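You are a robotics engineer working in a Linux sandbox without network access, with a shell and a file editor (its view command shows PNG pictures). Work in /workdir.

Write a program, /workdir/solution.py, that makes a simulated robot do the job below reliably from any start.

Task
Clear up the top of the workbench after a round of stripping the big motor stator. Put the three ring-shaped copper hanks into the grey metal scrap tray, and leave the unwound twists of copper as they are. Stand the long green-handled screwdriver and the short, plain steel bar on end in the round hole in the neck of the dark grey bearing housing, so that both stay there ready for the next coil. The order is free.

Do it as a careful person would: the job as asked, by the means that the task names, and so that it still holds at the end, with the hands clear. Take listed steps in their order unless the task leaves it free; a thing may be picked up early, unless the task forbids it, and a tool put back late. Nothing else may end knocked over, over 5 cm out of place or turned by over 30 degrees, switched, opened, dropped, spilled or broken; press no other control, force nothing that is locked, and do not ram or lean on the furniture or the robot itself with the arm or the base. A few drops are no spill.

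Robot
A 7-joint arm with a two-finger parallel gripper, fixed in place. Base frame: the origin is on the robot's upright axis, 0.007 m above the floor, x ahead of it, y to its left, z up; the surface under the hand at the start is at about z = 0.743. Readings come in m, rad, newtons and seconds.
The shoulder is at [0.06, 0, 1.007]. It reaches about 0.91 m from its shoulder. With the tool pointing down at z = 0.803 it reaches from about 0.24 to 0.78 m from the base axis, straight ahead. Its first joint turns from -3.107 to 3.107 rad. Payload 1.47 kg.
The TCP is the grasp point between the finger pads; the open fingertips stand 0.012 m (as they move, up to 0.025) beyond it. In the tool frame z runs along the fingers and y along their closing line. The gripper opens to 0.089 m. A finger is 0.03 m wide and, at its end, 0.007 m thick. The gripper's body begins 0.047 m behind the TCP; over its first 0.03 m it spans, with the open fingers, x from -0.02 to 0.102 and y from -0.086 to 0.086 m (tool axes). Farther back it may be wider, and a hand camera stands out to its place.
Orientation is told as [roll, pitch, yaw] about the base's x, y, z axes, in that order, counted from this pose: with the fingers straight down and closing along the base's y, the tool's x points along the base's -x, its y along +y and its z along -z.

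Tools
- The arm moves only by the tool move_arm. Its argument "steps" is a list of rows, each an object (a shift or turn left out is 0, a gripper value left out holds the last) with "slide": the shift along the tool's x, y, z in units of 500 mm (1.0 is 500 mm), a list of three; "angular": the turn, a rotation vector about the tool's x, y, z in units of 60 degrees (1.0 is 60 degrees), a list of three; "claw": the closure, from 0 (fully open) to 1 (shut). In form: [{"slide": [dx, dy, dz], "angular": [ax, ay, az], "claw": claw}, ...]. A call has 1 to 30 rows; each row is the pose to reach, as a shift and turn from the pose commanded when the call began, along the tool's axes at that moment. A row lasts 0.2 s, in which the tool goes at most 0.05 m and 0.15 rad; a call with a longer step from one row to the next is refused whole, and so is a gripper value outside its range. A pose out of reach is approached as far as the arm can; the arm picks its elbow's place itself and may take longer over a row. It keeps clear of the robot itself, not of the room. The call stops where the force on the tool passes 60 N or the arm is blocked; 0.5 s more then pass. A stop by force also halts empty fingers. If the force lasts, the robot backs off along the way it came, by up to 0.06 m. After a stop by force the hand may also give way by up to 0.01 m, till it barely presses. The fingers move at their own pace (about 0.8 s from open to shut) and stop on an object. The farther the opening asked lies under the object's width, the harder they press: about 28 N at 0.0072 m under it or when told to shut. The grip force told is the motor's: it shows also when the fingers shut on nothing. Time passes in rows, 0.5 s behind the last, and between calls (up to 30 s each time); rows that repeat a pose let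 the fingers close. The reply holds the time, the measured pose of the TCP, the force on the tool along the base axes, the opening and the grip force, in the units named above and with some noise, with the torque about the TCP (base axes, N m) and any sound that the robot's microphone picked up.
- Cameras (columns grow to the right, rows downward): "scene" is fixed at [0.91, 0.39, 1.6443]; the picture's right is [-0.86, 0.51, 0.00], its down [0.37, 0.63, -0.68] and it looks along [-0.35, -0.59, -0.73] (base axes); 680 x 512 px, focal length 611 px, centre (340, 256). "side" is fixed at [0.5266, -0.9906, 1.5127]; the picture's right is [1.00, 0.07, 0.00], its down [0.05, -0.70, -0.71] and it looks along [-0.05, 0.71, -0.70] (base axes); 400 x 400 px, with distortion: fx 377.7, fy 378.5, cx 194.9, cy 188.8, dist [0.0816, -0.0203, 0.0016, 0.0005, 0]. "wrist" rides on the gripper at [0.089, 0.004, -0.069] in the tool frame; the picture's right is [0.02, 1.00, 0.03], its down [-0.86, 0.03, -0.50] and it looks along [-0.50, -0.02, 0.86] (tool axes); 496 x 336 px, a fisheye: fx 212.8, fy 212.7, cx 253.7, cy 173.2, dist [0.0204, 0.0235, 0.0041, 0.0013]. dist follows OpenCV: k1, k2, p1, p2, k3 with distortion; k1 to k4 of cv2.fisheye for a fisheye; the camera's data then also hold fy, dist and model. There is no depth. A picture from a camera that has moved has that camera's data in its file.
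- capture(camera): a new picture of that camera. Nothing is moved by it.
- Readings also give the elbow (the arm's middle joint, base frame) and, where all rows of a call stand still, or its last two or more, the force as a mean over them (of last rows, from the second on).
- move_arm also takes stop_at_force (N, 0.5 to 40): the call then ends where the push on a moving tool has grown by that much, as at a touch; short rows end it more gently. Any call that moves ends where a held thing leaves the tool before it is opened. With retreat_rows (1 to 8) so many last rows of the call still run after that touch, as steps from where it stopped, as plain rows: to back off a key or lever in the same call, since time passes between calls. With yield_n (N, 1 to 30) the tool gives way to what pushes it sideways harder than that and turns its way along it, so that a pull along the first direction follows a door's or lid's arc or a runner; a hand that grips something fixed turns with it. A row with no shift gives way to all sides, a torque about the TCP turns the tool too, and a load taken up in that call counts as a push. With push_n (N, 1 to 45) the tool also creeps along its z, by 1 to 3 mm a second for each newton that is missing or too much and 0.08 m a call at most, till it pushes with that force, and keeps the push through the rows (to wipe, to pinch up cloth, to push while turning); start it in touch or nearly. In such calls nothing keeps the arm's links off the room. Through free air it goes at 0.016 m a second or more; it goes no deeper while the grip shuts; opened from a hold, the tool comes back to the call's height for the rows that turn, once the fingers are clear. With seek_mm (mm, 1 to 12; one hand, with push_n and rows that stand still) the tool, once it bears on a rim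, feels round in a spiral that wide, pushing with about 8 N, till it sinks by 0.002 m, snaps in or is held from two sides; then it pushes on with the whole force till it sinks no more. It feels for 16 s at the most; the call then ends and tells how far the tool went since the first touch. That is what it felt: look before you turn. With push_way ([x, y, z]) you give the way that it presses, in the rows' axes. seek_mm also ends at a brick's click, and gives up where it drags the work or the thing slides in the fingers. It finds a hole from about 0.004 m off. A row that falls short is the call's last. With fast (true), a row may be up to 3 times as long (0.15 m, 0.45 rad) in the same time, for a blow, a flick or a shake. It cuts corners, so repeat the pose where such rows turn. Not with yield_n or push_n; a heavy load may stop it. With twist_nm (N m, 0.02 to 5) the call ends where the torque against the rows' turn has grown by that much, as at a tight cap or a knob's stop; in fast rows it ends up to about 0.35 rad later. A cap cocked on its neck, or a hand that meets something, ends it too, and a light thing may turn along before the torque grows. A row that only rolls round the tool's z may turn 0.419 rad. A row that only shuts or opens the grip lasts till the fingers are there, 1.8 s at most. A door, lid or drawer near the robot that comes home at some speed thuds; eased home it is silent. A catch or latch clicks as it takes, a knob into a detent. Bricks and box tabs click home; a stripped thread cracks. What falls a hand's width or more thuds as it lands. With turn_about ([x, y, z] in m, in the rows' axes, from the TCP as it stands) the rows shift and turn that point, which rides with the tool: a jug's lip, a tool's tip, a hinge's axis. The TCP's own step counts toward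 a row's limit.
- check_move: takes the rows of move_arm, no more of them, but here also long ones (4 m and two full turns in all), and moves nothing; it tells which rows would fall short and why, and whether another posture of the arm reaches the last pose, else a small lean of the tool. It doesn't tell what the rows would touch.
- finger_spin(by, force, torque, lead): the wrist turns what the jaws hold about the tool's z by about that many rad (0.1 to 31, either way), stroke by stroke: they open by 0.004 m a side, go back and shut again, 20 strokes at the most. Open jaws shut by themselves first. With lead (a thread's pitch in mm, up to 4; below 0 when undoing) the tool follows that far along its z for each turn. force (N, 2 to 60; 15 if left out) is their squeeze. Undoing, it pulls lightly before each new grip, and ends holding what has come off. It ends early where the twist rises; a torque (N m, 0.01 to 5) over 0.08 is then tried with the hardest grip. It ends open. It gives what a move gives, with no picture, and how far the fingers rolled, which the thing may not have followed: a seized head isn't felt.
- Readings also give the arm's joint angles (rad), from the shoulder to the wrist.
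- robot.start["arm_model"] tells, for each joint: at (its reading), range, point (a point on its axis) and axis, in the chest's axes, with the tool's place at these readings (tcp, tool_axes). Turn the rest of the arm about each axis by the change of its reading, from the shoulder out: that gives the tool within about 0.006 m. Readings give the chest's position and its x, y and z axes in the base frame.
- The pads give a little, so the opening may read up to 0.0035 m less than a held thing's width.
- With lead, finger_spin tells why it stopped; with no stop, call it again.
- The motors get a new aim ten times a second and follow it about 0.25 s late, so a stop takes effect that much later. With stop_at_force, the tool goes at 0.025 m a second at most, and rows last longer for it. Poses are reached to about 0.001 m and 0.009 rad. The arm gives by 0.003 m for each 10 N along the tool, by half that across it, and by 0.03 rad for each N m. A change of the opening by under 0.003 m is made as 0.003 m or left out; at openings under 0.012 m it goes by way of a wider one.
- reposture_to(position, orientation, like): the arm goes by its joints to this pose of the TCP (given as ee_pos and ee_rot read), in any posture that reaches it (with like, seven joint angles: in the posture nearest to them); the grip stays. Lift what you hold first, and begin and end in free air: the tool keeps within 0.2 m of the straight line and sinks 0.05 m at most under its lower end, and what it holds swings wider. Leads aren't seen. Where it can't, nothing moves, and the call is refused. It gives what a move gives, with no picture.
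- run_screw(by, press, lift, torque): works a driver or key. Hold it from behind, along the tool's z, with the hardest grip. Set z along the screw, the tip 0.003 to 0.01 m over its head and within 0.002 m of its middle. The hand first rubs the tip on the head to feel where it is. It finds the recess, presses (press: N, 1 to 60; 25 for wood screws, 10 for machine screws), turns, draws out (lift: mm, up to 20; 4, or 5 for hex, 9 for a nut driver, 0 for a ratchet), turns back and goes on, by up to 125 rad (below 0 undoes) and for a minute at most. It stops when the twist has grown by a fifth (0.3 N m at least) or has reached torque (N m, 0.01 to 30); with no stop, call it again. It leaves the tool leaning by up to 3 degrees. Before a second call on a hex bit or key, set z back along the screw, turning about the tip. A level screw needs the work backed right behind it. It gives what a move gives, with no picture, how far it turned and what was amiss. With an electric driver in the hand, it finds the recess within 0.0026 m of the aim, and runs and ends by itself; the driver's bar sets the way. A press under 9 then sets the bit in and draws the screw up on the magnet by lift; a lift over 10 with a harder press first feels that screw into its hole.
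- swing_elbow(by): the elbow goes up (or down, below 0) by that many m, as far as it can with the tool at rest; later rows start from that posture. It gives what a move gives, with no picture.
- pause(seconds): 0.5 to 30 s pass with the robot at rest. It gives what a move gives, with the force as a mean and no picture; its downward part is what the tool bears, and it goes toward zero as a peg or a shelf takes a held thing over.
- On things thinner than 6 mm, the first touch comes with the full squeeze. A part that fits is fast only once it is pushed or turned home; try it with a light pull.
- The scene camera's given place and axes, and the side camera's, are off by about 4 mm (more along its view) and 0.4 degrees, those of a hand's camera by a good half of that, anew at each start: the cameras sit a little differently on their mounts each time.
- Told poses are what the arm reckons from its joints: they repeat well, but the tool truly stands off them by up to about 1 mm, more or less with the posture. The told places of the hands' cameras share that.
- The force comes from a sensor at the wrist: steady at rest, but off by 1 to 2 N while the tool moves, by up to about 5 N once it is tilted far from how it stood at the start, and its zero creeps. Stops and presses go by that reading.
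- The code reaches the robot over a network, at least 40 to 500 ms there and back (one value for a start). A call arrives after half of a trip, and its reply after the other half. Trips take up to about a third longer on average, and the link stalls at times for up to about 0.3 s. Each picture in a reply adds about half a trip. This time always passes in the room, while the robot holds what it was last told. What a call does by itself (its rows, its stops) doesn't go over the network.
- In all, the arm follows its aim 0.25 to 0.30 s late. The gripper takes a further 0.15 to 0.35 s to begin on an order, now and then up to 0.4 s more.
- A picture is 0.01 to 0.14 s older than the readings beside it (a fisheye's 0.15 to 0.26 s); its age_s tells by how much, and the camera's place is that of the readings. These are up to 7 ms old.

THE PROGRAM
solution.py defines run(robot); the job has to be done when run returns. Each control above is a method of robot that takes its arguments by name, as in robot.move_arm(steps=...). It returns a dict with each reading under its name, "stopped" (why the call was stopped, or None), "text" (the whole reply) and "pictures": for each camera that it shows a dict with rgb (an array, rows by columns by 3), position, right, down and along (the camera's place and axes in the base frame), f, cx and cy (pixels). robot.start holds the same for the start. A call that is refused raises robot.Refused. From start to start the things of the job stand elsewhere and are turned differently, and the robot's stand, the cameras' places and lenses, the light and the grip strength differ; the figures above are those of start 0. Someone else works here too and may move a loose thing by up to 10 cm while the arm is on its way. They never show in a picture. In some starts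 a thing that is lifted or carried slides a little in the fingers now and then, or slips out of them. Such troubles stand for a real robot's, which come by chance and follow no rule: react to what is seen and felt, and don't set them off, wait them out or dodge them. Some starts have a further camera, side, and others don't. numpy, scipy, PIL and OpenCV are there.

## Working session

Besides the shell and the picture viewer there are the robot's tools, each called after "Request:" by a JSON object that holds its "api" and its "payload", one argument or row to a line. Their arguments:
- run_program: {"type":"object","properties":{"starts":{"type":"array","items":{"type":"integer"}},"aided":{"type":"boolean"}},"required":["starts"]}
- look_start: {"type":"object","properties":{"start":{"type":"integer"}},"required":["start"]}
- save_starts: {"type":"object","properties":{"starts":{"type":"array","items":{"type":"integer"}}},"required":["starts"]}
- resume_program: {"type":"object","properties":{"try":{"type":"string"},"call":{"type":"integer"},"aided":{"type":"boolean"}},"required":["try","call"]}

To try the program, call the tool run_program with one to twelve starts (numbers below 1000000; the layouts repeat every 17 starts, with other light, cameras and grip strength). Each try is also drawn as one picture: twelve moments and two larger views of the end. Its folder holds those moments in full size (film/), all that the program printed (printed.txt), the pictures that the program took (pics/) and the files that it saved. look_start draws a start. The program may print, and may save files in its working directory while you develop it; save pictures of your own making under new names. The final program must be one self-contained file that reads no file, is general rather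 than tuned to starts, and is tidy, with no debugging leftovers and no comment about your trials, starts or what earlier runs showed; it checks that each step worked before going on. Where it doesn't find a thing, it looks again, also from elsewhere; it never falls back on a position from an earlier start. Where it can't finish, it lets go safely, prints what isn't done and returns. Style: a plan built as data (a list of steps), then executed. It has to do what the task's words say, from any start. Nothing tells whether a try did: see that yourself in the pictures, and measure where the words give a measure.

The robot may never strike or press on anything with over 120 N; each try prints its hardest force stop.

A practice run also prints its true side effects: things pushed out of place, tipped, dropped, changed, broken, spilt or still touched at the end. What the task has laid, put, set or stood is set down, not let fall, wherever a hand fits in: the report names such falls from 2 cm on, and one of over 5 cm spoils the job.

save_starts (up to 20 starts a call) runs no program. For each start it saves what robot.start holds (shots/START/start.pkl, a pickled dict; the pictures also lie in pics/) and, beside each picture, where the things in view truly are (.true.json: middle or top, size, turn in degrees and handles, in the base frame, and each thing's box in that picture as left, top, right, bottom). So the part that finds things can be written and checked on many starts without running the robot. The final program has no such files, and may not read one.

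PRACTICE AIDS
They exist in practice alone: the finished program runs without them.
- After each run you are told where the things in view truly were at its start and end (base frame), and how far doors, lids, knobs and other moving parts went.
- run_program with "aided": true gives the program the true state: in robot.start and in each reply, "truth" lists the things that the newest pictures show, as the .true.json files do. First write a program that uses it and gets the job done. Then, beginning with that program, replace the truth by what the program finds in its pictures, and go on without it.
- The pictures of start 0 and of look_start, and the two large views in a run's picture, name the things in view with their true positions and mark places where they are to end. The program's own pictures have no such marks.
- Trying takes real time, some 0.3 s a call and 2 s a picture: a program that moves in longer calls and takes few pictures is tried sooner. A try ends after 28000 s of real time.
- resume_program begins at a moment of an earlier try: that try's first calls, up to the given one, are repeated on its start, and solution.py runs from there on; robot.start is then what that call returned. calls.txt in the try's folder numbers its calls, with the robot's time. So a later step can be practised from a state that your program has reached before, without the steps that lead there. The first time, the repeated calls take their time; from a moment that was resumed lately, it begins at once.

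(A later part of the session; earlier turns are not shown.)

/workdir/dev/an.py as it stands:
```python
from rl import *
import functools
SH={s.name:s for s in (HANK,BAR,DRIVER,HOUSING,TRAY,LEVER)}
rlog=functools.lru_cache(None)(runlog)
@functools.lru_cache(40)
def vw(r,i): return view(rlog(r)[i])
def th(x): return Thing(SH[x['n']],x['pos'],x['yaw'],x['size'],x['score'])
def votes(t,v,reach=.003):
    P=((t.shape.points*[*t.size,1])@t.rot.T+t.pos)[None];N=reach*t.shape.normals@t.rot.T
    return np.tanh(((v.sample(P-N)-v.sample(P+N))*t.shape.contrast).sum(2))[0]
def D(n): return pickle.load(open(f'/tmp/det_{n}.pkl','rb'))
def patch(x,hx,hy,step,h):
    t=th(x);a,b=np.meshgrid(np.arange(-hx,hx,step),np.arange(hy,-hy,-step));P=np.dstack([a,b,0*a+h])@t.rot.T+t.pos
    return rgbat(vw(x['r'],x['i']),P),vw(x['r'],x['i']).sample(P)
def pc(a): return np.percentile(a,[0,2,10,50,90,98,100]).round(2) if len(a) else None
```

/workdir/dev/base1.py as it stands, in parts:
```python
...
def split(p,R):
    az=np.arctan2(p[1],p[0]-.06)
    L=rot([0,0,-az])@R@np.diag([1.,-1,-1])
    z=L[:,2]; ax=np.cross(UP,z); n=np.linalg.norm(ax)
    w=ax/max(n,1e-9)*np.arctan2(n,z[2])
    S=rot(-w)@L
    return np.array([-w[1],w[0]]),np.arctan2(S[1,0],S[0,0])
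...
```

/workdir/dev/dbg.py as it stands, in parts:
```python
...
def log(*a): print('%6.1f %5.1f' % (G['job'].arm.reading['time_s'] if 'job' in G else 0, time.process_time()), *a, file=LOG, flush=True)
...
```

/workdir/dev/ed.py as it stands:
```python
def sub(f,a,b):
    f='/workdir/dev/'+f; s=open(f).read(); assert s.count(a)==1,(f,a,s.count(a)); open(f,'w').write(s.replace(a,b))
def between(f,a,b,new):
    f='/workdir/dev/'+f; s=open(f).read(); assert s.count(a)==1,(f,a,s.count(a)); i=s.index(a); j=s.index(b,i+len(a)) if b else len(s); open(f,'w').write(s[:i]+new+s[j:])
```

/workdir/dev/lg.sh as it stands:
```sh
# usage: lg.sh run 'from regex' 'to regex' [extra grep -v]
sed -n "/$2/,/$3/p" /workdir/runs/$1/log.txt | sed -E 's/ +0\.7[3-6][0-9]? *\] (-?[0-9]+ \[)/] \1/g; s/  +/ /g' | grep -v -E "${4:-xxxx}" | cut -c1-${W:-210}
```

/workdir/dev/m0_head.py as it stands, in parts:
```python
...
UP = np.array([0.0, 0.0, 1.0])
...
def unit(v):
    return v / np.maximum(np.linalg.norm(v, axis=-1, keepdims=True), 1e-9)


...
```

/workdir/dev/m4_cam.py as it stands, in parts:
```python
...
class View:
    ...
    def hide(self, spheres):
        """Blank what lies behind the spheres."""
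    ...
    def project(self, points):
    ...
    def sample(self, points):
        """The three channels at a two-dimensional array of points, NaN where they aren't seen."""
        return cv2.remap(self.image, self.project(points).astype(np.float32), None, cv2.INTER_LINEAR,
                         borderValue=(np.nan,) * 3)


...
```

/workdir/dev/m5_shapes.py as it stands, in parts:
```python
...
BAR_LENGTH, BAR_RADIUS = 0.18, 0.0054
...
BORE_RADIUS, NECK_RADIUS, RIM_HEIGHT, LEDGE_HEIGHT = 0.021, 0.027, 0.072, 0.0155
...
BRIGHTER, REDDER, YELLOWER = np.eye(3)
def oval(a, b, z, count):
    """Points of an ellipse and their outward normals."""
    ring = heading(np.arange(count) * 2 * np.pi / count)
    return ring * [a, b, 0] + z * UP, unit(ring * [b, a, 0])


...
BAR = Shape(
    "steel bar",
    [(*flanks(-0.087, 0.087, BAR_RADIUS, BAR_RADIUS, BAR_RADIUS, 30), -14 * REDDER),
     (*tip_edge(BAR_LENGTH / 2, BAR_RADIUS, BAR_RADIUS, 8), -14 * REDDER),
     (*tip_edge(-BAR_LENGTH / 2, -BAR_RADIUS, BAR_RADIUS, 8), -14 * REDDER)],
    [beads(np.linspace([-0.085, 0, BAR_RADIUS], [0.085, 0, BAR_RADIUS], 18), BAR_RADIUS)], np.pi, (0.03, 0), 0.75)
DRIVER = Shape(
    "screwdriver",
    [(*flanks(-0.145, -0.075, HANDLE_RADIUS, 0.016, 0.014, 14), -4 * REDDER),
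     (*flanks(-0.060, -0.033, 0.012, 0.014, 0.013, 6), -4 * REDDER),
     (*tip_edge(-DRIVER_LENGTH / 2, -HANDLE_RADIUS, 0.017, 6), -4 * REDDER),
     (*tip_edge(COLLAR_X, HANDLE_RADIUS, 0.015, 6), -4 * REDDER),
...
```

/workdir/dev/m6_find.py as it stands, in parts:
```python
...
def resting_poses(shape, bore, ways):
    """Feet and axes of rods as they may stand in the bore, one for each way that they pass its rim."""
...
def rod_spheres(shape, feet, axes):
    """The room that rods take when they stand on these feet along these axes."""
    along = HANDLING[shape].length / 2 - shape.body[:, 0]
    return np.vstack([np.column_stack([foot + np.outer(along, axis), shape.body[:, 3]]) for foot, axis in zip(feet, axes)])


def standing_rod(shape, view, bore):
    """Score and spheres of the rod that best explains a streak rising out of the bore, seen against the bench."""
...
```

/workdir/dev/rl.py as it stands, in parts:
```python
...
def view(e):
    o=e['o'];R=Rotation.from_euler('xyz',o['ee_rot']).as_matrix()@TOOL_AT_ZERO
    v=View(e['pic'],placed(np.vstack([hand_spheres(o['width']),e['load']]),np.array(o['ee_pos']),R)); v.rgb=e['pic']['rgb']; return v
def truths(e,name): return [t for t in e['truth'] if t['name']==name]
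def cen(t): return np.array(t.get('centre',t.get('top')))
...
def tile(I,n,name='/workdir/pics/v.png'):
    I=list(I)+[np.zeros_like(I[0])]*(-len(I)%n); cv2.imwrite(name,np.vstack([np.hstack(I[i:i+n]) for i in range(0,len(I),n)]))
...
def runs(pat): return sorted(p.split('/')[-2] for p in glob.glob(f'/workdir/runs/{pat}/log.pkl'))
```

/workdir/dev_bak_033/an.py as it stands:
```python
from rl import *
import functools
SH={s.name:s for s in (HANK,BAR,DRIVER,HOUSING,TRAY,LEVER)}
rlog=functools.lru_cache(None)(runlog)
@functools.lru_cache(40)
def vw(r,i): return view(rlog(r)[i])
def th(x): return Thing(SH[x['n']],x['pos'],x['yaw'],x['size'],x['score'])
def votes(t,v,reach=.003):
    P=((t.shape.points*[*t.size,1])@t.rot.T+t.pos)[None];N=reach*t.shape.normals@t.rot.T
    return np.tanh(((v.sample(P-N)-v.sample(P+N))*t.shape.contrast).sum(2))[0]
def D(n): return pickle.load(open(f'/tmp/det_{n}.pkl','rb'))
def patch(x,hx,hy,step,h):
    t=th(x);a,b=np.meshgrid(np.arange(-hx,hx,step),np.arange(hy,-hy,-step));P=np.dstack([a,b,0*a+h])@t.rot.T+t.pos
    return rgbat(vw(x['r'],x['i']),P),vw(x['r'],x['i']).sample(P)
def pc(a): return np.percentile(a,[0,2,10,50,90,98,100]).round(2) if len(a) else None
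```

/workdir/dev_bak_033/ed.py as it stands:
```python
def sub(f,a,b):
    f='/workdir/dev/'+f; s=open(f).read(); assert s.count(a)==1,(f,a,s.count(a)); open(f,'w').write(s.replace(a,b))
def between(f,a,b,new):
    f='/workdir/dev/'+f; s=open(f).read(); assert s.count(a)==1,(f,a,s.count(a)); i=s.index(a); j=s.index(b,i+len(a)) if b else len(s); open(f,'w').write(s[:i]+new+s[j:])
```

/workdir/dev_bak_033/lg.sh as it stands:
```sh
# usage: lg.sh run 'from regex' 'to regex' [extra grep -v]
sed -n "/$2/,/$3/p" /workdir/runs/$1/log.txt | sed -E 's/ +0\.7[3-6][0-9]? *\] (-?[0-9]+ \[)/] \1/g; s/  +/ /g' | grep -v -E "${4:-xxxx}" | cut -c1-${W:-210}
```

```bash
cd /workdir/runs; for r in 036*; do echo == $r; grep -E 'ROD|standing s' $r/log.txt | sed -E 's/  +/ /g; s/^ *[0-9.]+ [0-9.]+ //; s/array//g; s/\. / /g; s/\.([],])/\1/g' | grep -v 'tilt [0-9] '; done
```

```text
== 036_start221
ROD __init__ c [-12 -0 253] tilt 92 yaw -3 foot z 90 hous [([2, 2])] tip [ 0 -0 97]
ROD sound c [-11 1 162] tilt 92 yaw 1 foot z 0 hous [([2, 2])] tip [0 1 6]
ROD sidle c [-11 11 184] tilt 92 yaw -2 foot z 22 hous [([2, 2])] tip [-0 11 28]
ROD sound c [-11 9 178] tilt 92 yaw -2 foot z 15 hous [([2, 2])] tip [-0 9 22]
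ROD sidle c [-11 -12 184] tilt 92 yaw 2 foot z 22 hous [([2, 2])] tip [ 0 -12 28]
ROD sound c [-11 -9 178] tilt 92 yaw -2 foot z 16 hous [([2, 2])] tip [ 0 -9 22]
ROD sidle c [-11 -0 183] tilt 92 yaw -3 foot z 20 hous [([2, 2])] tip [ 0 0 27]
ROD sound c [-11 -0 166] tilt 92 yaw 4 foot z 3 hous [([2, 2])] tip [ 0 0 10]
ROD pivot c [ 23 -0 166] tilt 80 yaw 179 foot z 4 hous [([2, 2])]
ROD open_to c [ 25 -5 160] tilt 79 yaw 168 foot z -1 hous [([2, 2])]
ROD open_to c [ 23 -15 161] tilt 78 yaw 145 foot z -1 hous [([2, 2])]
standing screwdriver 0.32 way -135 lean 169
standing screwdriver 0.22 way -11 lean 159
standing screwdriver 0.17 way -56 lean 161
standing screwdriver 0.38 way -86 lean 159
standing screwdriver 0.32 way -65 lean 163
standing screwdriver 0.17 way -55 lean 163
standing screwdriver 0.16 way -143 lean 167
standing screwdriver 0.13 way -79 lean 167
standing screwdriver 0.10 way -27 lean 166
standing screwdriver 0.11 way -86 lean 162
standing screwdriver 0.09 way -97 lean 170
standing screwdriver 0.17 way -96 lean 164
standing screwdriver 0.15 way -101 lean 165
standing screwdriver 0.14 way -58 lean 162
standing screwdriver 0.08 way -52 lean 159
standing screwdriver 0.25 way -101 lean 164
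standing screwdriver 0.18 way -111 lean 160
standing screwdriver 0.14 way 151 lean 171
ROD __init__ c [ -5 -0 186] tilt 90 yaw -111 foot z 96 hous [([2, 2])] tip [ 0 -0 97]
ROD sound c [ -5 7 141] tilt 90 yaw -109 foot z 51 hous [([2, 2])] tip [-0 7 52]
ROD sidle c [ -4 16 141] tilt 90 yaw -164 foot z 51 hous [([2, 2])] tip [ 1 16 52]
ROD sound c [ -5 14 106] tilt 90 yaw -121 foot z 16 hous [([2, 2])] tip [ 0 14 16]
ROD open_to c [ -3 11 106] tilt 89 yaw -64 foot z 16 hous [([2, 2])]
ROD open_to c [ 10 -27 96] tilt 88 yaw -71 foot z 16 hous [([2, 2])]
standing steel bar 0.45 way -111 lean 151
standing steel bar 0.42 way 6 lean 151
standing steel bar 0.49 way -110 lean 151
standing steel bar 0.55 way -76 lean 157
standing steel bar 0.28 way -76 lean 151
standing steel bar 0.52 way -78 lean 155
standing steel bar 0.23 way -56 lean 162
standing steel bar 0.50 way -104 lean 152
standing steel bar 0.41 way -68 lean 154
standing steel bar 0.46 way 0 lean 152
standing steel bar 0.37 way -104 lean 152
standing steel bar 0.47 way 6 lean 151
standing steel bar 0.41 way -15 lean 161
standing steel bar 0.49 way -167 lean 158
standing steel bar 0.55 way -78 lean 155
standing steel bar 0.24 way 14 lean 151
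standing steel bar 0.49 way -77 lean 155
standing steel bar 0.47 way -110 lean 151
== 036_start224
ROD __init__ c [-12 0 257] tilt 92 yaw 3 foot z 95 hous [([ 0, -1])] tip [ 0 0 97]
ROD sound c [-11 -0 163] tilt 92 yaw 3 foot z 0 hous [([ 0, -1])] tip [ 0 -0 2]
ROD sidle c [-11 13 184] tilt 92 yaw -1 foot z 22 hous [([ 0, -1])] tip [ 1 13 23]
ROD sound c [-12 11 179] tilt 92 yaw 3 foot z 16 hous [([ 0, -1])] tip [-0 11 18]
ROD sidle c [-11 -14 184] tilt 92 yaw 9 foot z 22 hous [([ 0, -1])] tip [ 0 -15 24]
ROD sound c [-11 -13 179] tilt 92 yaw 5 foot z 16 hous [([ 0, -1])] tip [ 1 -13 18]
ROD sidle c [-12 -1 183] tilt 92 yaw 3 foot z 21 hous [([ 0, -1])] tip [ 0 -1 23]
ROD sound c [-11 -0 163] tilt 92 yaw 3 foot z 0 hous [([ 0, -1])] tip [-0 -1 2]
ROD pivot c [ 24 -1 162] tilt 79 yaw -180 foot z 0 hous [([ 0, -1])]
ROD open_to c [ 49 -3 152] tilt 71 yaw 179 foot z -6 hous [([ 2, -1])]
ROD open_to c [ 49 -3 152] tilt 71 yaw 179 foot z -6 hous [([ 2, -1])]
standing screwdriver 1.00 way 149 lean 160
ROD open_to c [ 96 232 6] tilt 13 yaw 0 foot z 0 hous [([ 1, -1])]
ROD __init__ c [ -4 -0 186] tilt 90 yaw -117 foot z 96 hous [([ 1, -1])] tip [-0 0 97]
ROD sound c [ -4 6 141] tilt 90 yaw -134 foot z 51 hous [([ 1, -1])] tip [ 0 7 52]
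ROD sidle c [ -3 15 141] tilt 90 yaw -103 foot z 51 hous [([1, 0])] tip [ 1 15 51]
ROD sound c [ -3 14 107] tilt 90 yaw -127 foot z 17 hous [([1, 0])] tip [ 1 13 17]
ROD open_to c [ -4 13 107] tilt 90 yaw 52 foot z 17 hous [([1, 0])]
ROD open_to c [ -4 13 107] tilt 90 yaw -94 foot z 17 hous [([1, 0])]
standing steel bar 0.95 way 0 lean 178
== 036_start233
ROD __init__ c [-12 -1 258] tilt 92 yaw -1 foot z 96 hous [([ 2, -1])] tip [ 0 0 97]
ROD sound c [-12 -1 162] tilt 92 yaw -1 foot z -1 hous [([ 2, -1])] tip [ 0 -0 0]
ROD sidle c [-11 13 184] tilt 92 yaw -4 foot z 22 hous [([ 2, -1])] tip [ 0 13 23]
ROD sound c [-12 11 178] tilt 92 yaw -1 foot z 15 hous [([ 2, -1])] tip [-0 11 16]
ROD sidle c [-12 4 183] tilt 92 yaw 0 foot z 21 hous [([ 2, -1])] tip [-1 4 22]
ROD sound c [-12 7 178] tilt 92 yaw 0 foot z 15 hous [([ 2, -1])] tip [-0 7 16]
ROD sidle c [-11 9 182] tilt 92 yaw 0 foot z 20 hous [([ 2, -1])] tip [-0 9 21]
ROD sound c [-11 9 178] tilt 92 yaw 2 foot z 15 hous [([ 2, -1])] tip [-0 9 16]
ROD sidle c [ -5 8 183] tilt 92 yaw 0 foot z 20 hous [([ 2, -1])] tip [ 7 9 21]
ROD sound c [ -5 9 178] tilt 92 yaw 0 foot z 15 hous [([ 2, -1])] tip [ 6 9 16]
ROD sidle c [-17 9 182] tilt 92 yaw -1 foot z 20 hous [([ 2, -1])] tip [-6 9 21]
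ROD sound c [-17 9 178] tilt 92 yaw -1 foot z 15 hous [([ 2, -1])] tip [-5 9 16]
ROD sidle c [ 2 9 182] tilt 92 yaw 0 foot z 20 hous [([ 2, -1])] tip [14 9 21]
ROD sound c [ 2 9 178] tilt 92 yaw 1 foot z 15 hous [([ 2, -1])] tip [13 9 16]
ROD sidle c [-17 8 183] tilt 92 yaw -1 foot z 21 hous [([ 2, -1])] tip [-6 8 22]
ROD sound c [-17 9 178] tilt 92 yaw -1 foot z 15 hous [([ 2, -1])] tip [-5 9 16]
ROD __init__ c [-11 0 259] tilt 92 yaw 3 foot z 96 hous [([2, 1])] tip [ 0 0 97]
ROD sound c [-11 0 162] tilt 92 yaw 3 foot z -1 hous [([2, 1])] tip [0 0 1]
ROD sidle c [-12 14 184] tilt 92 yaw -5 foot z 21 hous [([2, 1])] tip [-1 15 22]
ROD sound c [-12 13 178] tilt 92 yaw 1 foot z 15 hous [([2, 1])] tip [-1 13 16]
ROD sidle c [-11 -13 184] tilt 92 yaw 6 foot z 22 hous [([2, 1])] tip [ 0 -13 22]
ROD sound c [-11 -11 178] tilt 92 yaw 3 foot z 15 hous [([2, 1])] tip [ 1 -11 16]
ROD sidle c [-13 2 183] tilt 92 yaw 3 foot z 20 hous [([2, 1])] tip [-0 1 21]
ROD sound c [-12 1 162] tilt 92 yaw 3 foot z -1 hous [([2, 1])] tip [-0 2 0]
ROD pivot c [ 17 2 162] tilt 82 yaw 179 foot z -1 hous [([2, 1])]
ROD open_to c [ 50 -2 151] tilt 69 yaw 175 foot z -6 hous [([3, 1])]
ROD open_to c [ 50 -2 151] tilt 69 yaw 175 foot z -6 hous [([3, 1])]
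standing screwdriver 1.00 way 73 lean 160
ROD __init__ c [ -4 0 189] tilt 90 yaw -151 foot z 99 hous [([2, 2])] tip [ 0 0 97]
ROD sound c [ -4 -7 144] tilt 90 yaw -155 foot z 54 hous [([2, 2])] tip [-0 -7 52]
ROD sidle c [ -4 -14 143] tilt 90 yaw -152 foot z 53 hous [([2, 2])] tip [ 1 -15 51]
ROD sound c [ -5 -13 106] tilt 90 yaw -164 foot z 16 hous [([2, 2])] tip [ 1 -13 15]
ROD open_to c [ -4 -13 106] tilt 90 yaw 76 foot z 16 hous [([2, 2])]
ROD open_to c [ -3 -13 106] tilt 90 yaw 83 foot z 16 hous [([2, 2])]
standing steel bar 0.71 way -174 lean 175
== 036_start234
ROD __init__ c [-12 -0 258] tilt 92 yaw -5 foot z 95 hous [([ 0, -1])] tip [-0 -0 97]
ROD sound c [-12 -0 162] tilt 92 yaw -5 foot z 0 hous [([ 0, -1])] tip [0 0 2]
ROD sidle c [-12 14 184] tilt 92 yaw -13 foot z 22 hous [([ 0, -1])] tip [-0 14 23]
ROD sound c [-12 12 178] tilt 92 yaw -6 foot z 16 hous [([ 0, -1])] tip [-0 12 18]
ROD sidle c [-11 -14 184] tilt 92 yaw -1 foot z 21 hous [([ 0, -1])] tip [ 1 -14 23]
ROD sound c [-12 -11 178] tilt 92 yaw -5 foot z 16 hous [([ 0, -1])] tip [ -1 -11 18]
ROD sidle c [-12 0 183] tilt 92 yaw -5 foot z 21 hous [([ 0, -1])] tip [-0 0 23]
ROD sound c [-12 0 162] tilt 92 yaw -4 foot z 0 hous [([ 0, -1])] tip [ 0 -0 2]
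ROD pivot c [ 24 -0 162] tilt 80 yaw -179 foot z 0 hous [([ 0, -1])]
ROD open_to c [ 49 -2 151] tilt 69 yaw 178 foot z -6 hous [([ 0, -1])]
ROD open_to c [ 49 -2 151] tilt 69 yaw 178 foot z -6 hous [([ 0, -1])]
standing screwdriver 1.00 way 44 lean 158
ROD __init__ c [ -4 0 187] tilt 90 yaw 123 foot z 97 hous [([ 2, -1])] tip [ 0 -0 97]
ROD sound c [ -4 7 142] tilt 90 yaw 122 foot z 52 hous [([ 2, -1])] tip [-0 7 52]
ROD sidle c [ -4 14 142] tilt 90 yaw 123 foot z 52 hous [([ 2, -1])] tip [ 0 14 52]
ROD sound c [ -5 14 106] tilt 90 yaw 140 foot z 16 hous [([ 2, -1])] tip [ 0 13 17]
ROD open_to c [ -4 13 106] tilt 90 yaw -50 foot z 16 hous [([ 2, -1])]
ROD open_to c [ -4 13 106] tilt 90 yaw -136 foot z 16 hous [([ 2, -1])]
standing steel bar 0.92 way 134 lean 176
```

```bash
cd /workdir/dev; W=200 sh lg.sh 036_start221 'STEP the screwdriver standing' 'END' 'sightings|confirm|ROD' | head -40; grep -n -B1 -A8 -E 'claw.: 0\.49' /workdir/runs/036_start221/calls.txt | cut -c1-250 | head -40; head -5 /workdir/runs/036_start221/calls.txt | cut -c1-300
```

```text
 73.6 8.8 ==== STEP the screwdriver standing in the housing
 77.7 8.8 travel [ 0.442 -0.378 0.949] z [-0.246 -0.29 -0.925] q [-0.628 0.256 -0.002 1.802 -0.427 1.15 1.675] dq 0.10
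 79.1 8.8 PICTURE 10 wrist
 82.5 9.1 travel [ 0.496 -0.462 0.934] z [-0.028 -0.379 -0.925] q [-0.727 0.42 -0.002 1.671 -0.412 0.848 0.982] dq 0.18
 83.9 9.1 PICTURE 11 wrist
 87.1 9.8 open_to 0.034 0.0339 [0.2, -0.1, 0.1] 
 92.3 9.9 travel [ 0.501 -0.522 0.829] z [ 0. 0. -1.] q [-0.869 0.906 0. 1.091 0. 1.145 -1.241] dq 0.52
 93.6 9.9 PICTURE 12 wrist
 100.9 9.9 lower [0.0600 0.0060 3 [0. 0. 1.]] -> -0.0017
 104.0 9.9 open_to 0 0.008 [0.0, -0.2, 0.1] 
 107.1 9.9 take [<screwdriver [ 0.504 -0.521] 21 [1.028 1. ] 0.97> .] -> None
 113.7 10.4 travel [ 0.415 -0.404 1.005] z [-0. -1. -0.] q [-0.46 0.095 -0.004 2.396 -1.95 1.295 -0.598] dq 0.35
 126.7 10.4 sound [] -> 0.0057 tip [ 0.001 -0. 0.006] [0.6, -0.3, 0.8]
 132.4 10.4 sidle [[0.025 0. 0. ]] -> True tip [0.011 0. 0.028] [-0.1, -0.3, -1.4]
 136.1 10.4 sound [] -> 0.0218 tip [0.009 0. 0.022] [0.6, -0.3, 0.4]
 143.2 10.4 sidle [[-0.025 -0. 0. ]] -> True tip [-0.012 -0. 0.028] [0.6, -0.3, -1.6]
 146.9 10.5 sound [] -> 0.0219 tip [-0.009 -0. 0.022] [0.6, -0.5, 0.1]
 151.5 10.5 sidle [[ 0. -0. 0.022]] -> False tip [ 0. -0. 0.027] [0.5, 0.0, -1.5]
 155.3 10.5 sound [-0.0031] -> 0.0097 tip [ 0. -0. 0.01] [1.1, -0.8, -1.4]
 161.7 10.5 pivot [[ 0.415 -0.429 0.754] [ 0.22 0. -0. ] 1.8000] -> False
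 163.9 10.5 open_to 0.02 0.0205 [0.7, -0.3, -2.0] 
 166.2 10.5 open_to 0.045 0.0451 [0.7, -0.2, -2.1] 
 176.8 10.6 travel [ 0.375 -0.386 1.082] z [ 0.19 -0.326 -0.926] q [-0.859 -0.226 -0. 2.081 -0.088 0.907 0.035] dq 0.17
 178.2 10.6 PICTURE 13 wrist
 178.2 10.6 standing screwdriver 0.32 way -135 lean 169
 182.5 10.7 travel [ 0.398 -0.346 1.072] z [ 0.192 -0.446 -0.874] q [-0.723 -0.32 -0.001 2.24 -0.299 0.778 -1.058] dq 0.08
 183.9 10.7 PICTURE 14 wrist
 183.9 10.7 standing screwdriver 0.22 way -11 lean 159
 187.6 10.8 travel [ 0.318 -0.395 1.062] z [ 0.583 -0.131 -0.802] q [-1.193 -0.304 0.002 2.252 0.672 0.915 -2.681] dq 0.57
 188.9 10.8 PICTURE 15 wrist
 188.9 10.9 standing screwdriver 0.17 way -56 lean 161
 195.3 10.9 travel [ 0.416 -0.343 0.936] z [-0.084 -0.539 -0.838] q [-0.591 -0.016 -0.003 2.262 -0.77 0.788 1.409] dq 0.21
 196.7 10.9 PICTURE 16 wrist
 201.3 13.6 PICTURE 17 scene
 203.3 13.6 PICTURE 18 side
 207.9 14.9 travel [ 0.607 -0.276 0.934] z [ 0.111 -0.361 -0.926] q [-0.381 0.342 -0.002 1.786 -0.417 0.807 0.998] dq 0.38
 209.3 14.9 PICTURE 19 wrist
 212.6 15.2 travel [ 0.537 -0.234 1.042] z [ 0.103 -0.366 -0.925] q [-0.336 -0.004 -0.002 1.92 -0.372 1.026 0.946] dq 0.40
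 213.9 15.2 PICTURE 20 wrist
 217.6 15.9 travel [ 0.426 -0.384 1.042] z [-0.014 -0.369 -0.929] q [-0.697 -0.01 -0.001 1.925 -0.35 1.016 0.923] dq 0.19
1 2.2 s swing_elbow
2 6.1 s move_arm
3 7.5 s pause
4 7.9 s capture
5 10.8 s move_arm
```

View /workdir/runs/036_start221/film.png

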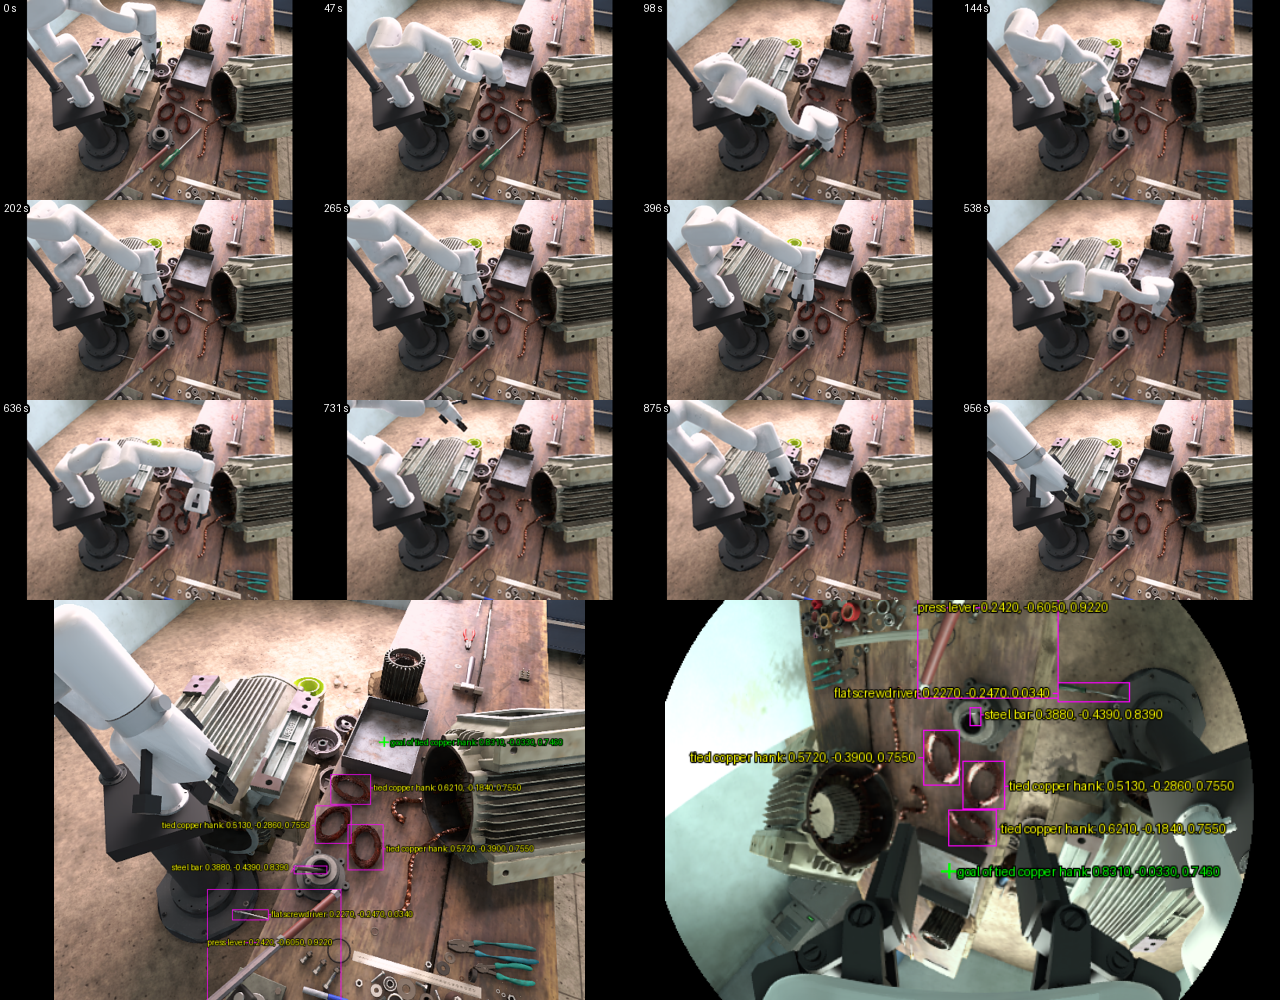

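```bash
cd /workdir/dev; cat bv.py; python bv.py '03[456]*'; python -c "
import cv2; print(cv2.imread('/workdir/pics/v.png').shape)"
```

```text
from an import *
I=[]
for r in [r for p in sys.argv[1:] for r in runs(p)]:
    L=open(f'/workdir/runs/{r}/log.txt').read().split('\n');n=0
    for a,b in zip(L,L[1:]):
        if 'standing steel bar' in b and float(b.split()[5])<.6 and n<(3 if '224' in r else 1):
            n+=1
            i=int(a.split()[3]);e=rlog(r)[i];v=vw(r,i);bore=[t[1] for t in e['things'] if t[0]=='bearing housing'][0]
            c=v.project(bore+0.11*UP).astype(int);im=np.pad(bgr(v),((90,90),(90,90),(0,0)))[c[1]:c[1]+180,c[0]:c[0]+180]
            im=cv2.resize(im,(300,300),interpolation=cv2.INTER_CUBIC);cv2.putText(im,r[4:]+' '+b.split()[5],(3,14),0,.5,(0,255,255));I.append(im)
tile(I[:10],5)
(300, 1500, 3)
```

View /workdir/pics/v.png

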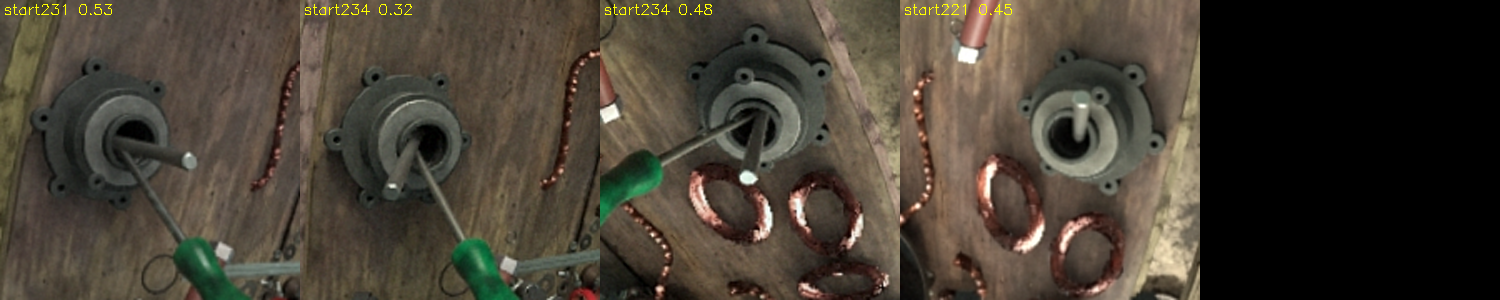

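```bash
cd /workdir/dev; cat > bs3.py <<'E'
from an import *
def cases():
    for r in runs('03[0-6]*'):
        L=open(f'/workdir/runs/{r}/log.txt').read().split('\n');n=0
        for a,b in zip(L,L[1:]):
            if ' standing s' in b and 'PICTURE' in a and r!='031_start210':
                i=int(a.split()[3]);e=rlog(r)[i];v=view(e);bore=[t[1] for t in e['things'] if t[0]=='bearing housing'][0]
                D=truths(e,'flat screwdriver')
                if D and cen(D[0])[2]>.86:
                    c=cen(D[0]);u=unit((c-bore)*[1,1,0]);ax=unit(c-(bore+u*.017+RIM_HEIGHT*UP));v.hide(rod_spheres(DRIVER,[c-ax*.162],[ax]))
                B=truths(e,'steel bar');yes=bool(B) and cen(B[0])[2]>.82
                if yes and 'steel' in b: yield True,r,i,v,bore
                if not yes and 'steel' not in b and not (n and not B): yield False,r,i,v,bore
                n+='steel' in b
        rlog.cache_clear()
def variants(view,bore):
    count,random=8000,np.random.default_rng(0)
    feet,axes=resting_poses(BAR,bore,random.uniform(0,2*np.pi,count));feet+=random.normal(0,0.0015,(count,3))
    points=feet[:,None]+np.linspace(.07,.17,16)[:,None]*axes[:,None]
    side=unit(np.cross(axes[:,None],points-view.position));r=BAR_RADIUS
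    d=[(view.sample(points+.5*r*s)-view.sample(points+(r+.004)*s))*[4,12,12] for s in (side,-side)]
    dot=(d[0]*d[1]).sum(-1);v=np.tanh(np.sign(dot)*np.sqrt(abs(dot)))
    streak=np.nansum(v,-1)/np.maximum(np.isfinite(v).sum(-1),10)
    top=feet+BAR_LENGTH*axes;ring=oval(1,1,0,12)[0]
    c=np.tanh(2*(view.sample(top[:,None]+.5*r*ring)-view.sample(top[:,None]+(r+.004)*ring))@BRIGHTER)
    cap=np.nansum(c,-1)/12; capm=np.sort(np.nan_to_num(c),1)[:,:6].mean(1)
    return [streak.max(),cap.max(),capm.max(),np.minimum(streak,cap).max(),(streak+cap).max()/2,(streak+capm).max()/2,standing_rod(BAR,view,bore)[0]]
if __name__=='__main__':
    R=[(y,r,i,variants(v,b)) for y,r,i,v,b in cases()];pickle.dump(R,open('/tmp/bs3.pkl','wb'))
    P,N=np.array([x[3] for x in R if x[0]]),np.array([x[3] for x in R if not x[0]]);print(len(P),len(N))
    print('neg',np.percentile(N,[50,90,97,100],axis=0),sep='\n');print('pos',np.percentile(P,[0,5,10,20,30,50],axis=0),sep='\n');print((P>N.max(0)+.03).mean(0))
E
time python bs3.py
```

```text
154 77
neg
[[0.996 0.613 0.417 0.556 0.646 0.481 0.467]
 [0.999 0.806 0.681 0.582 0.731 0.609 0.548]
 [0.999 0.864 0.755 0.6   0.747 0.618 0.613]
 [0.999 0.89  0.796 0.635 0.772 0.646 0.668]]
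pos
[[0.75  0.47  0.302 0.398 0.483 0.374 0.277]
 [0.782 0.586 0.387 0.468 0.585 0.491 0.334]
 [0.814 0.606 0.405 0.482 0.599 0.503 0.363]
 [0.851 0.636 0.441 0.52  0.632 0.531 0.423]
 [0.883 0.655 0.477 0.537 0.658 0.55  0.496]
 [0.96  0.711 0.567 0.568 0.688 0.579 0.753]]
[0.    0.006 0.019 0.169 0.117 0.188 0.558]
real	0m30.071s
user	0m23.604s
sys	0m7.914s
```

```bash
cd /workdir/dev; cat m4_cam.py; cat > bs4.py <<'E'
from bs3 import *
import random
C=list(cases());random.seed(1);I=[]
for y,r,i,v,bore in random.sample([c for c in C if c[0]],18)+random.sample([c for c in C if not c[0]],6):
    c=v.project(bore+0.11*UP).astype(int);im=np.pad(bgr(v),((90,90),(90,90),(0,0)))[c[1]+15:c[1]+165,c[0]+15:c[0]+165]
    im=cv2.resize(im,(240,240),interpolation=cv2.INTER_CUBIC);cv2.putText(im,r[:3]+r[9:]+' %d %.2f'%(i,standing_rod(BAR,v,bore)[0]),(3,14),0,.5,(0,255,255));I.append(im)
tile(I,6)
E
python bs4.py
```

```text
# ---------------------------------------------------------------- pictures

class View:
    """One picture as log brightness, redness and yellowness, with its camera's geometry."""

    def __init__(self, picture, hidden_by):
        self.position = np.array(picture["position"])
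        self.axes = np.array([picture["right"], picture["down"], picture["along"]])
        self.focal = np.array([picture["f"], picture.get("fy", picture["f"])])
        self.centre = np.array([picture["cx"], picture["cy"]]) - 0.5
        self.dist = list(picture.get("dist", [0.0] * 5))
        self.fisheye = picture.get("model") == "fisheye"
        rgb = np.asarray(picture["rgb"], np.float32)
        red, green, blue = np.moveaxis(np.log(cv2.GaussianBlur(rgb, (0, 0), 0.6) + 12), 2, 0)
        self.image = np.dstack([(red + green + blue) / 3, red - green, green - blue])
        self.hide(hidden_by)

    def hide(self, spheres):
        """Blank what lies behind the spheres."""
        hidden = np.zeros(self.image.shape[:2], np.uint8)
        for *point, radius in spheres:
            distance = np.linalg.norm(point - self.position)
            if distance > 2 * radius:
                size = self.focal[0] * np.arcsin(radius / distance) * 1.15 + 2
                cv2.circle(hidden, [int(c) for c in self.project(np.array(point))], int(size), 1, -1)
        self.image[hidden > 0] = np.nan

    def project(self, points):
        x, y, z = np.moveaxis((points - self.position) @ self.axes.T, -1, 0)
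        off = np.hypot(x, y) + 1e-9
        angle = np.arctan2(off, z)
        if self.fisheye:
            scale, limit = angle * np.polyval([*self.dist[::-1], 1], angle ** 2) / off, 1.12
        else:
            depth = np.maximum(z, 1e-3)
            scale, limit = np.polyval([self.dist[1], self.dist[0], 1], (off / depth) ** 2) / depth, 0.8
        pixels = np.stack([x * scale, y * scale], axis=-1) * self.focal + self.centre
        return np.where((angle < limit)[..., None], pixels, -9999.0)

    def sample(self, points):
        """The three channels at a two-dimensional array of points, NaN where they aren't seen."""
        return cv2.remap(self.image, self.project(points).astype(np.float32), None, cv2.INTER_LINEAR,
                         borderValue=(np.nan,) * 3)


def grid(middle, half, step):
    """A level square of points; columns run along x and rows along y."""
    ticks = np.arange(-half, half + step / 2, step)
    x, y = np.meshgrid(ticks, ticks)
    return middle + np.dstack([x, y, np.zeros_like(x)])
```

View /workdir/pics/v.png

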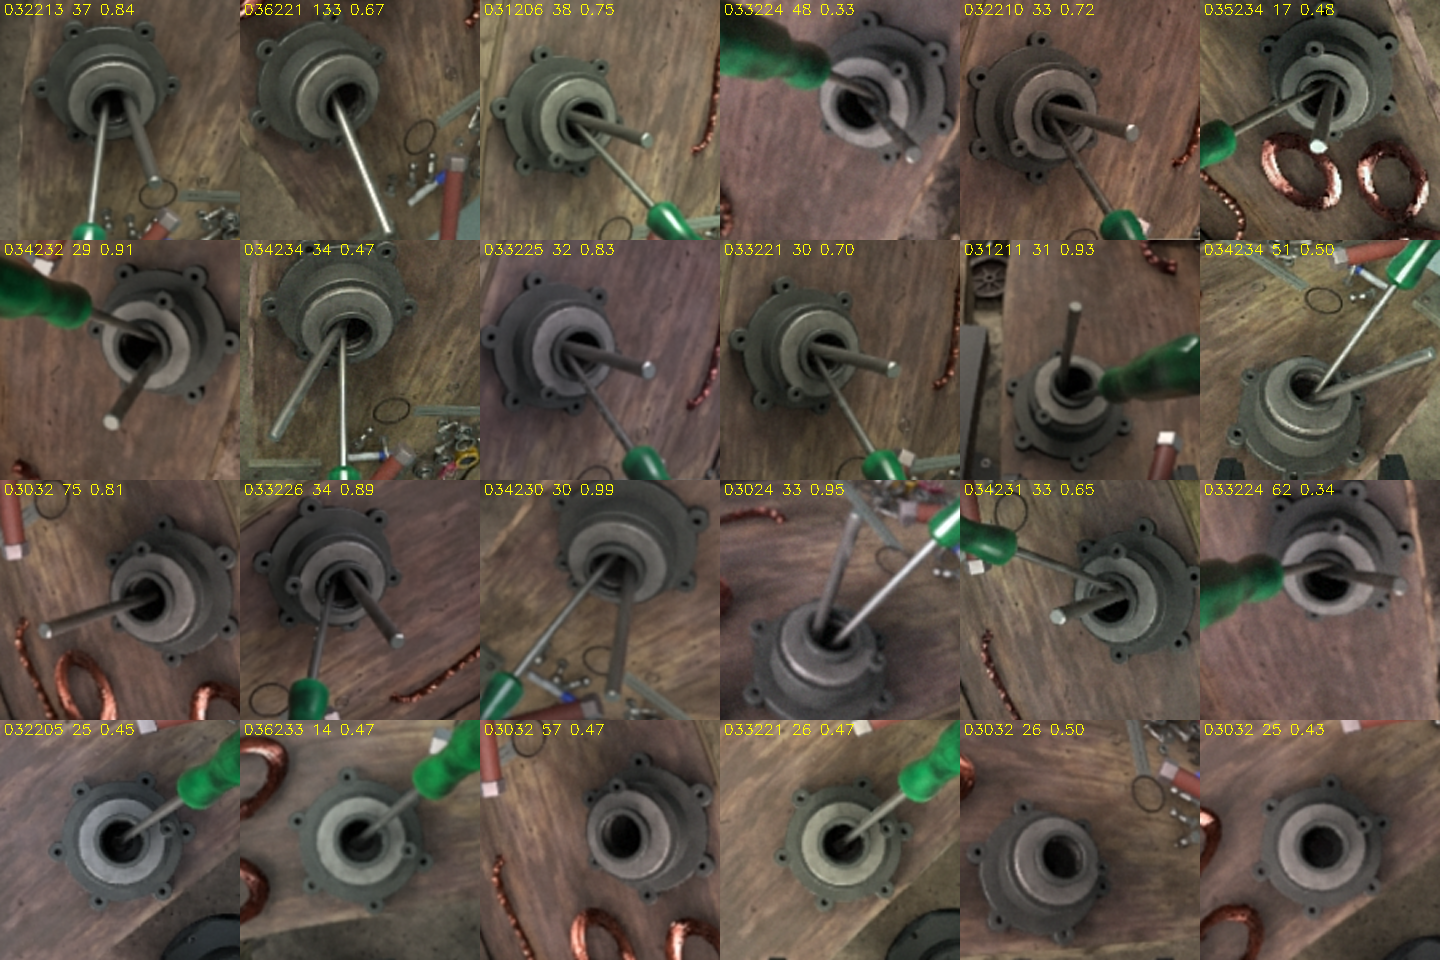

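```bash
cd /workdir/dev; python - <<'E'
from ed import *
between('bs3.py','def variants','if __name__','''def variants(view,bore):
    count,random=8000,np.random.default_rng(0)
    feet,axes=resting_poses(BAR,bore,random.uniform(0,2*np.pi,count));feet+=random.normal(0,0.0015,(count,3))
    points=feet[:,None]+np.linspace(.08,.17,16)[:,None]*axes[:,None];rays=points-view.position;rim=bore+RIM_HEIGHT*UP
    beside=np.linalg.norm(view.position+rays*(rim-view.position)[2]/rays[...,2:]-rim,axis=2)>NECK_RADIUS
    side=unit(np.cross(axes[:,None],points-view.position));r=BAR_RADIUS
    def sc(v,n=12):
        v=np.where(beside,v,np.nan);return np.nansum(v,-1)/np.maximum(np.isfinite(v).sum(-1),n)
    out=[]
    for a,b in (.5,.004),(.6,.0025):
      D=np.array([(view.sample(points+a*r*s)-view.sample(points+(r+b)*s)) for s in (side,-side)])
      for W in [4,12,12],[4,20,20]:
        d=D*W
        dot=(d[0]*d[1]).sum(-1);out.append(sc(np.tanh(np.sign(dot)*np.sqrt(abs(dot)))).max())
      v=np.tanh(D@[-4,-12,-12]);out.append(sc(v.min(0)).max())
      v=np.tanh(D@[-6,-6,-6]);out.append(max(sc(v.min(0)).max(),sc((-v).min(0)).max()))
      v=np.tanh(D@[-6,0,0]);out.append(max(sc(v.min(0)).max(),sc((-v).min(0)).max()))
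    return out+[standing_rod(BAR,view,bore)[0]]
''')
E
grep -c "if __name__" bs3.py; python bs3.py
```

```text
1
154 77
neg
[[0.402 0.466 0.276 0.295 0.279 0.324 0.399 0.243 0.243 0.227 0.467]
 [0.495 0.567 0.381 0.373 0.368 0.413 0.498 0.346 0.31  0.292 0.548]
 [0.572 0.609 0.403 0.428 0.413 0.473 0.528 0.364 0.358 0.352 0.613]
 [0.59  0.705 0.412 0.541 0.552 0.526 0.599 0.408 0.474 0.483 0.668]]
pos
[[0.363 0.53  0.203 0.231 0.155 0.335 0.487 0.177 0.215 0.172 0.277]
 [0.452 0.619 0.271 0.299 0.227 0.437 0.582 0.234 0.286 0.237 0.334]
 [0.581 0.666 0.29  0.352 0.293 0.524 0.647 0.263 0.323 0.264 0.363]
 [0.728 0.781 0.333 0.459 0.375 0.689 0.759 0.323 0.394 0.352 0.423]
 [0.782 0.824 0.412 0.529 0.467 0.731 0.807 0.37  0.469 0.422 0.496]
 [0.838 0.904 0.653 0.681 0.624 0.792 0.86  0.63  0.662 0.616 0.753]]
[0.864 0.838 0.675 0.63  0.565 0.877 0.909 0.656 0.623 0.617 0.558]
```

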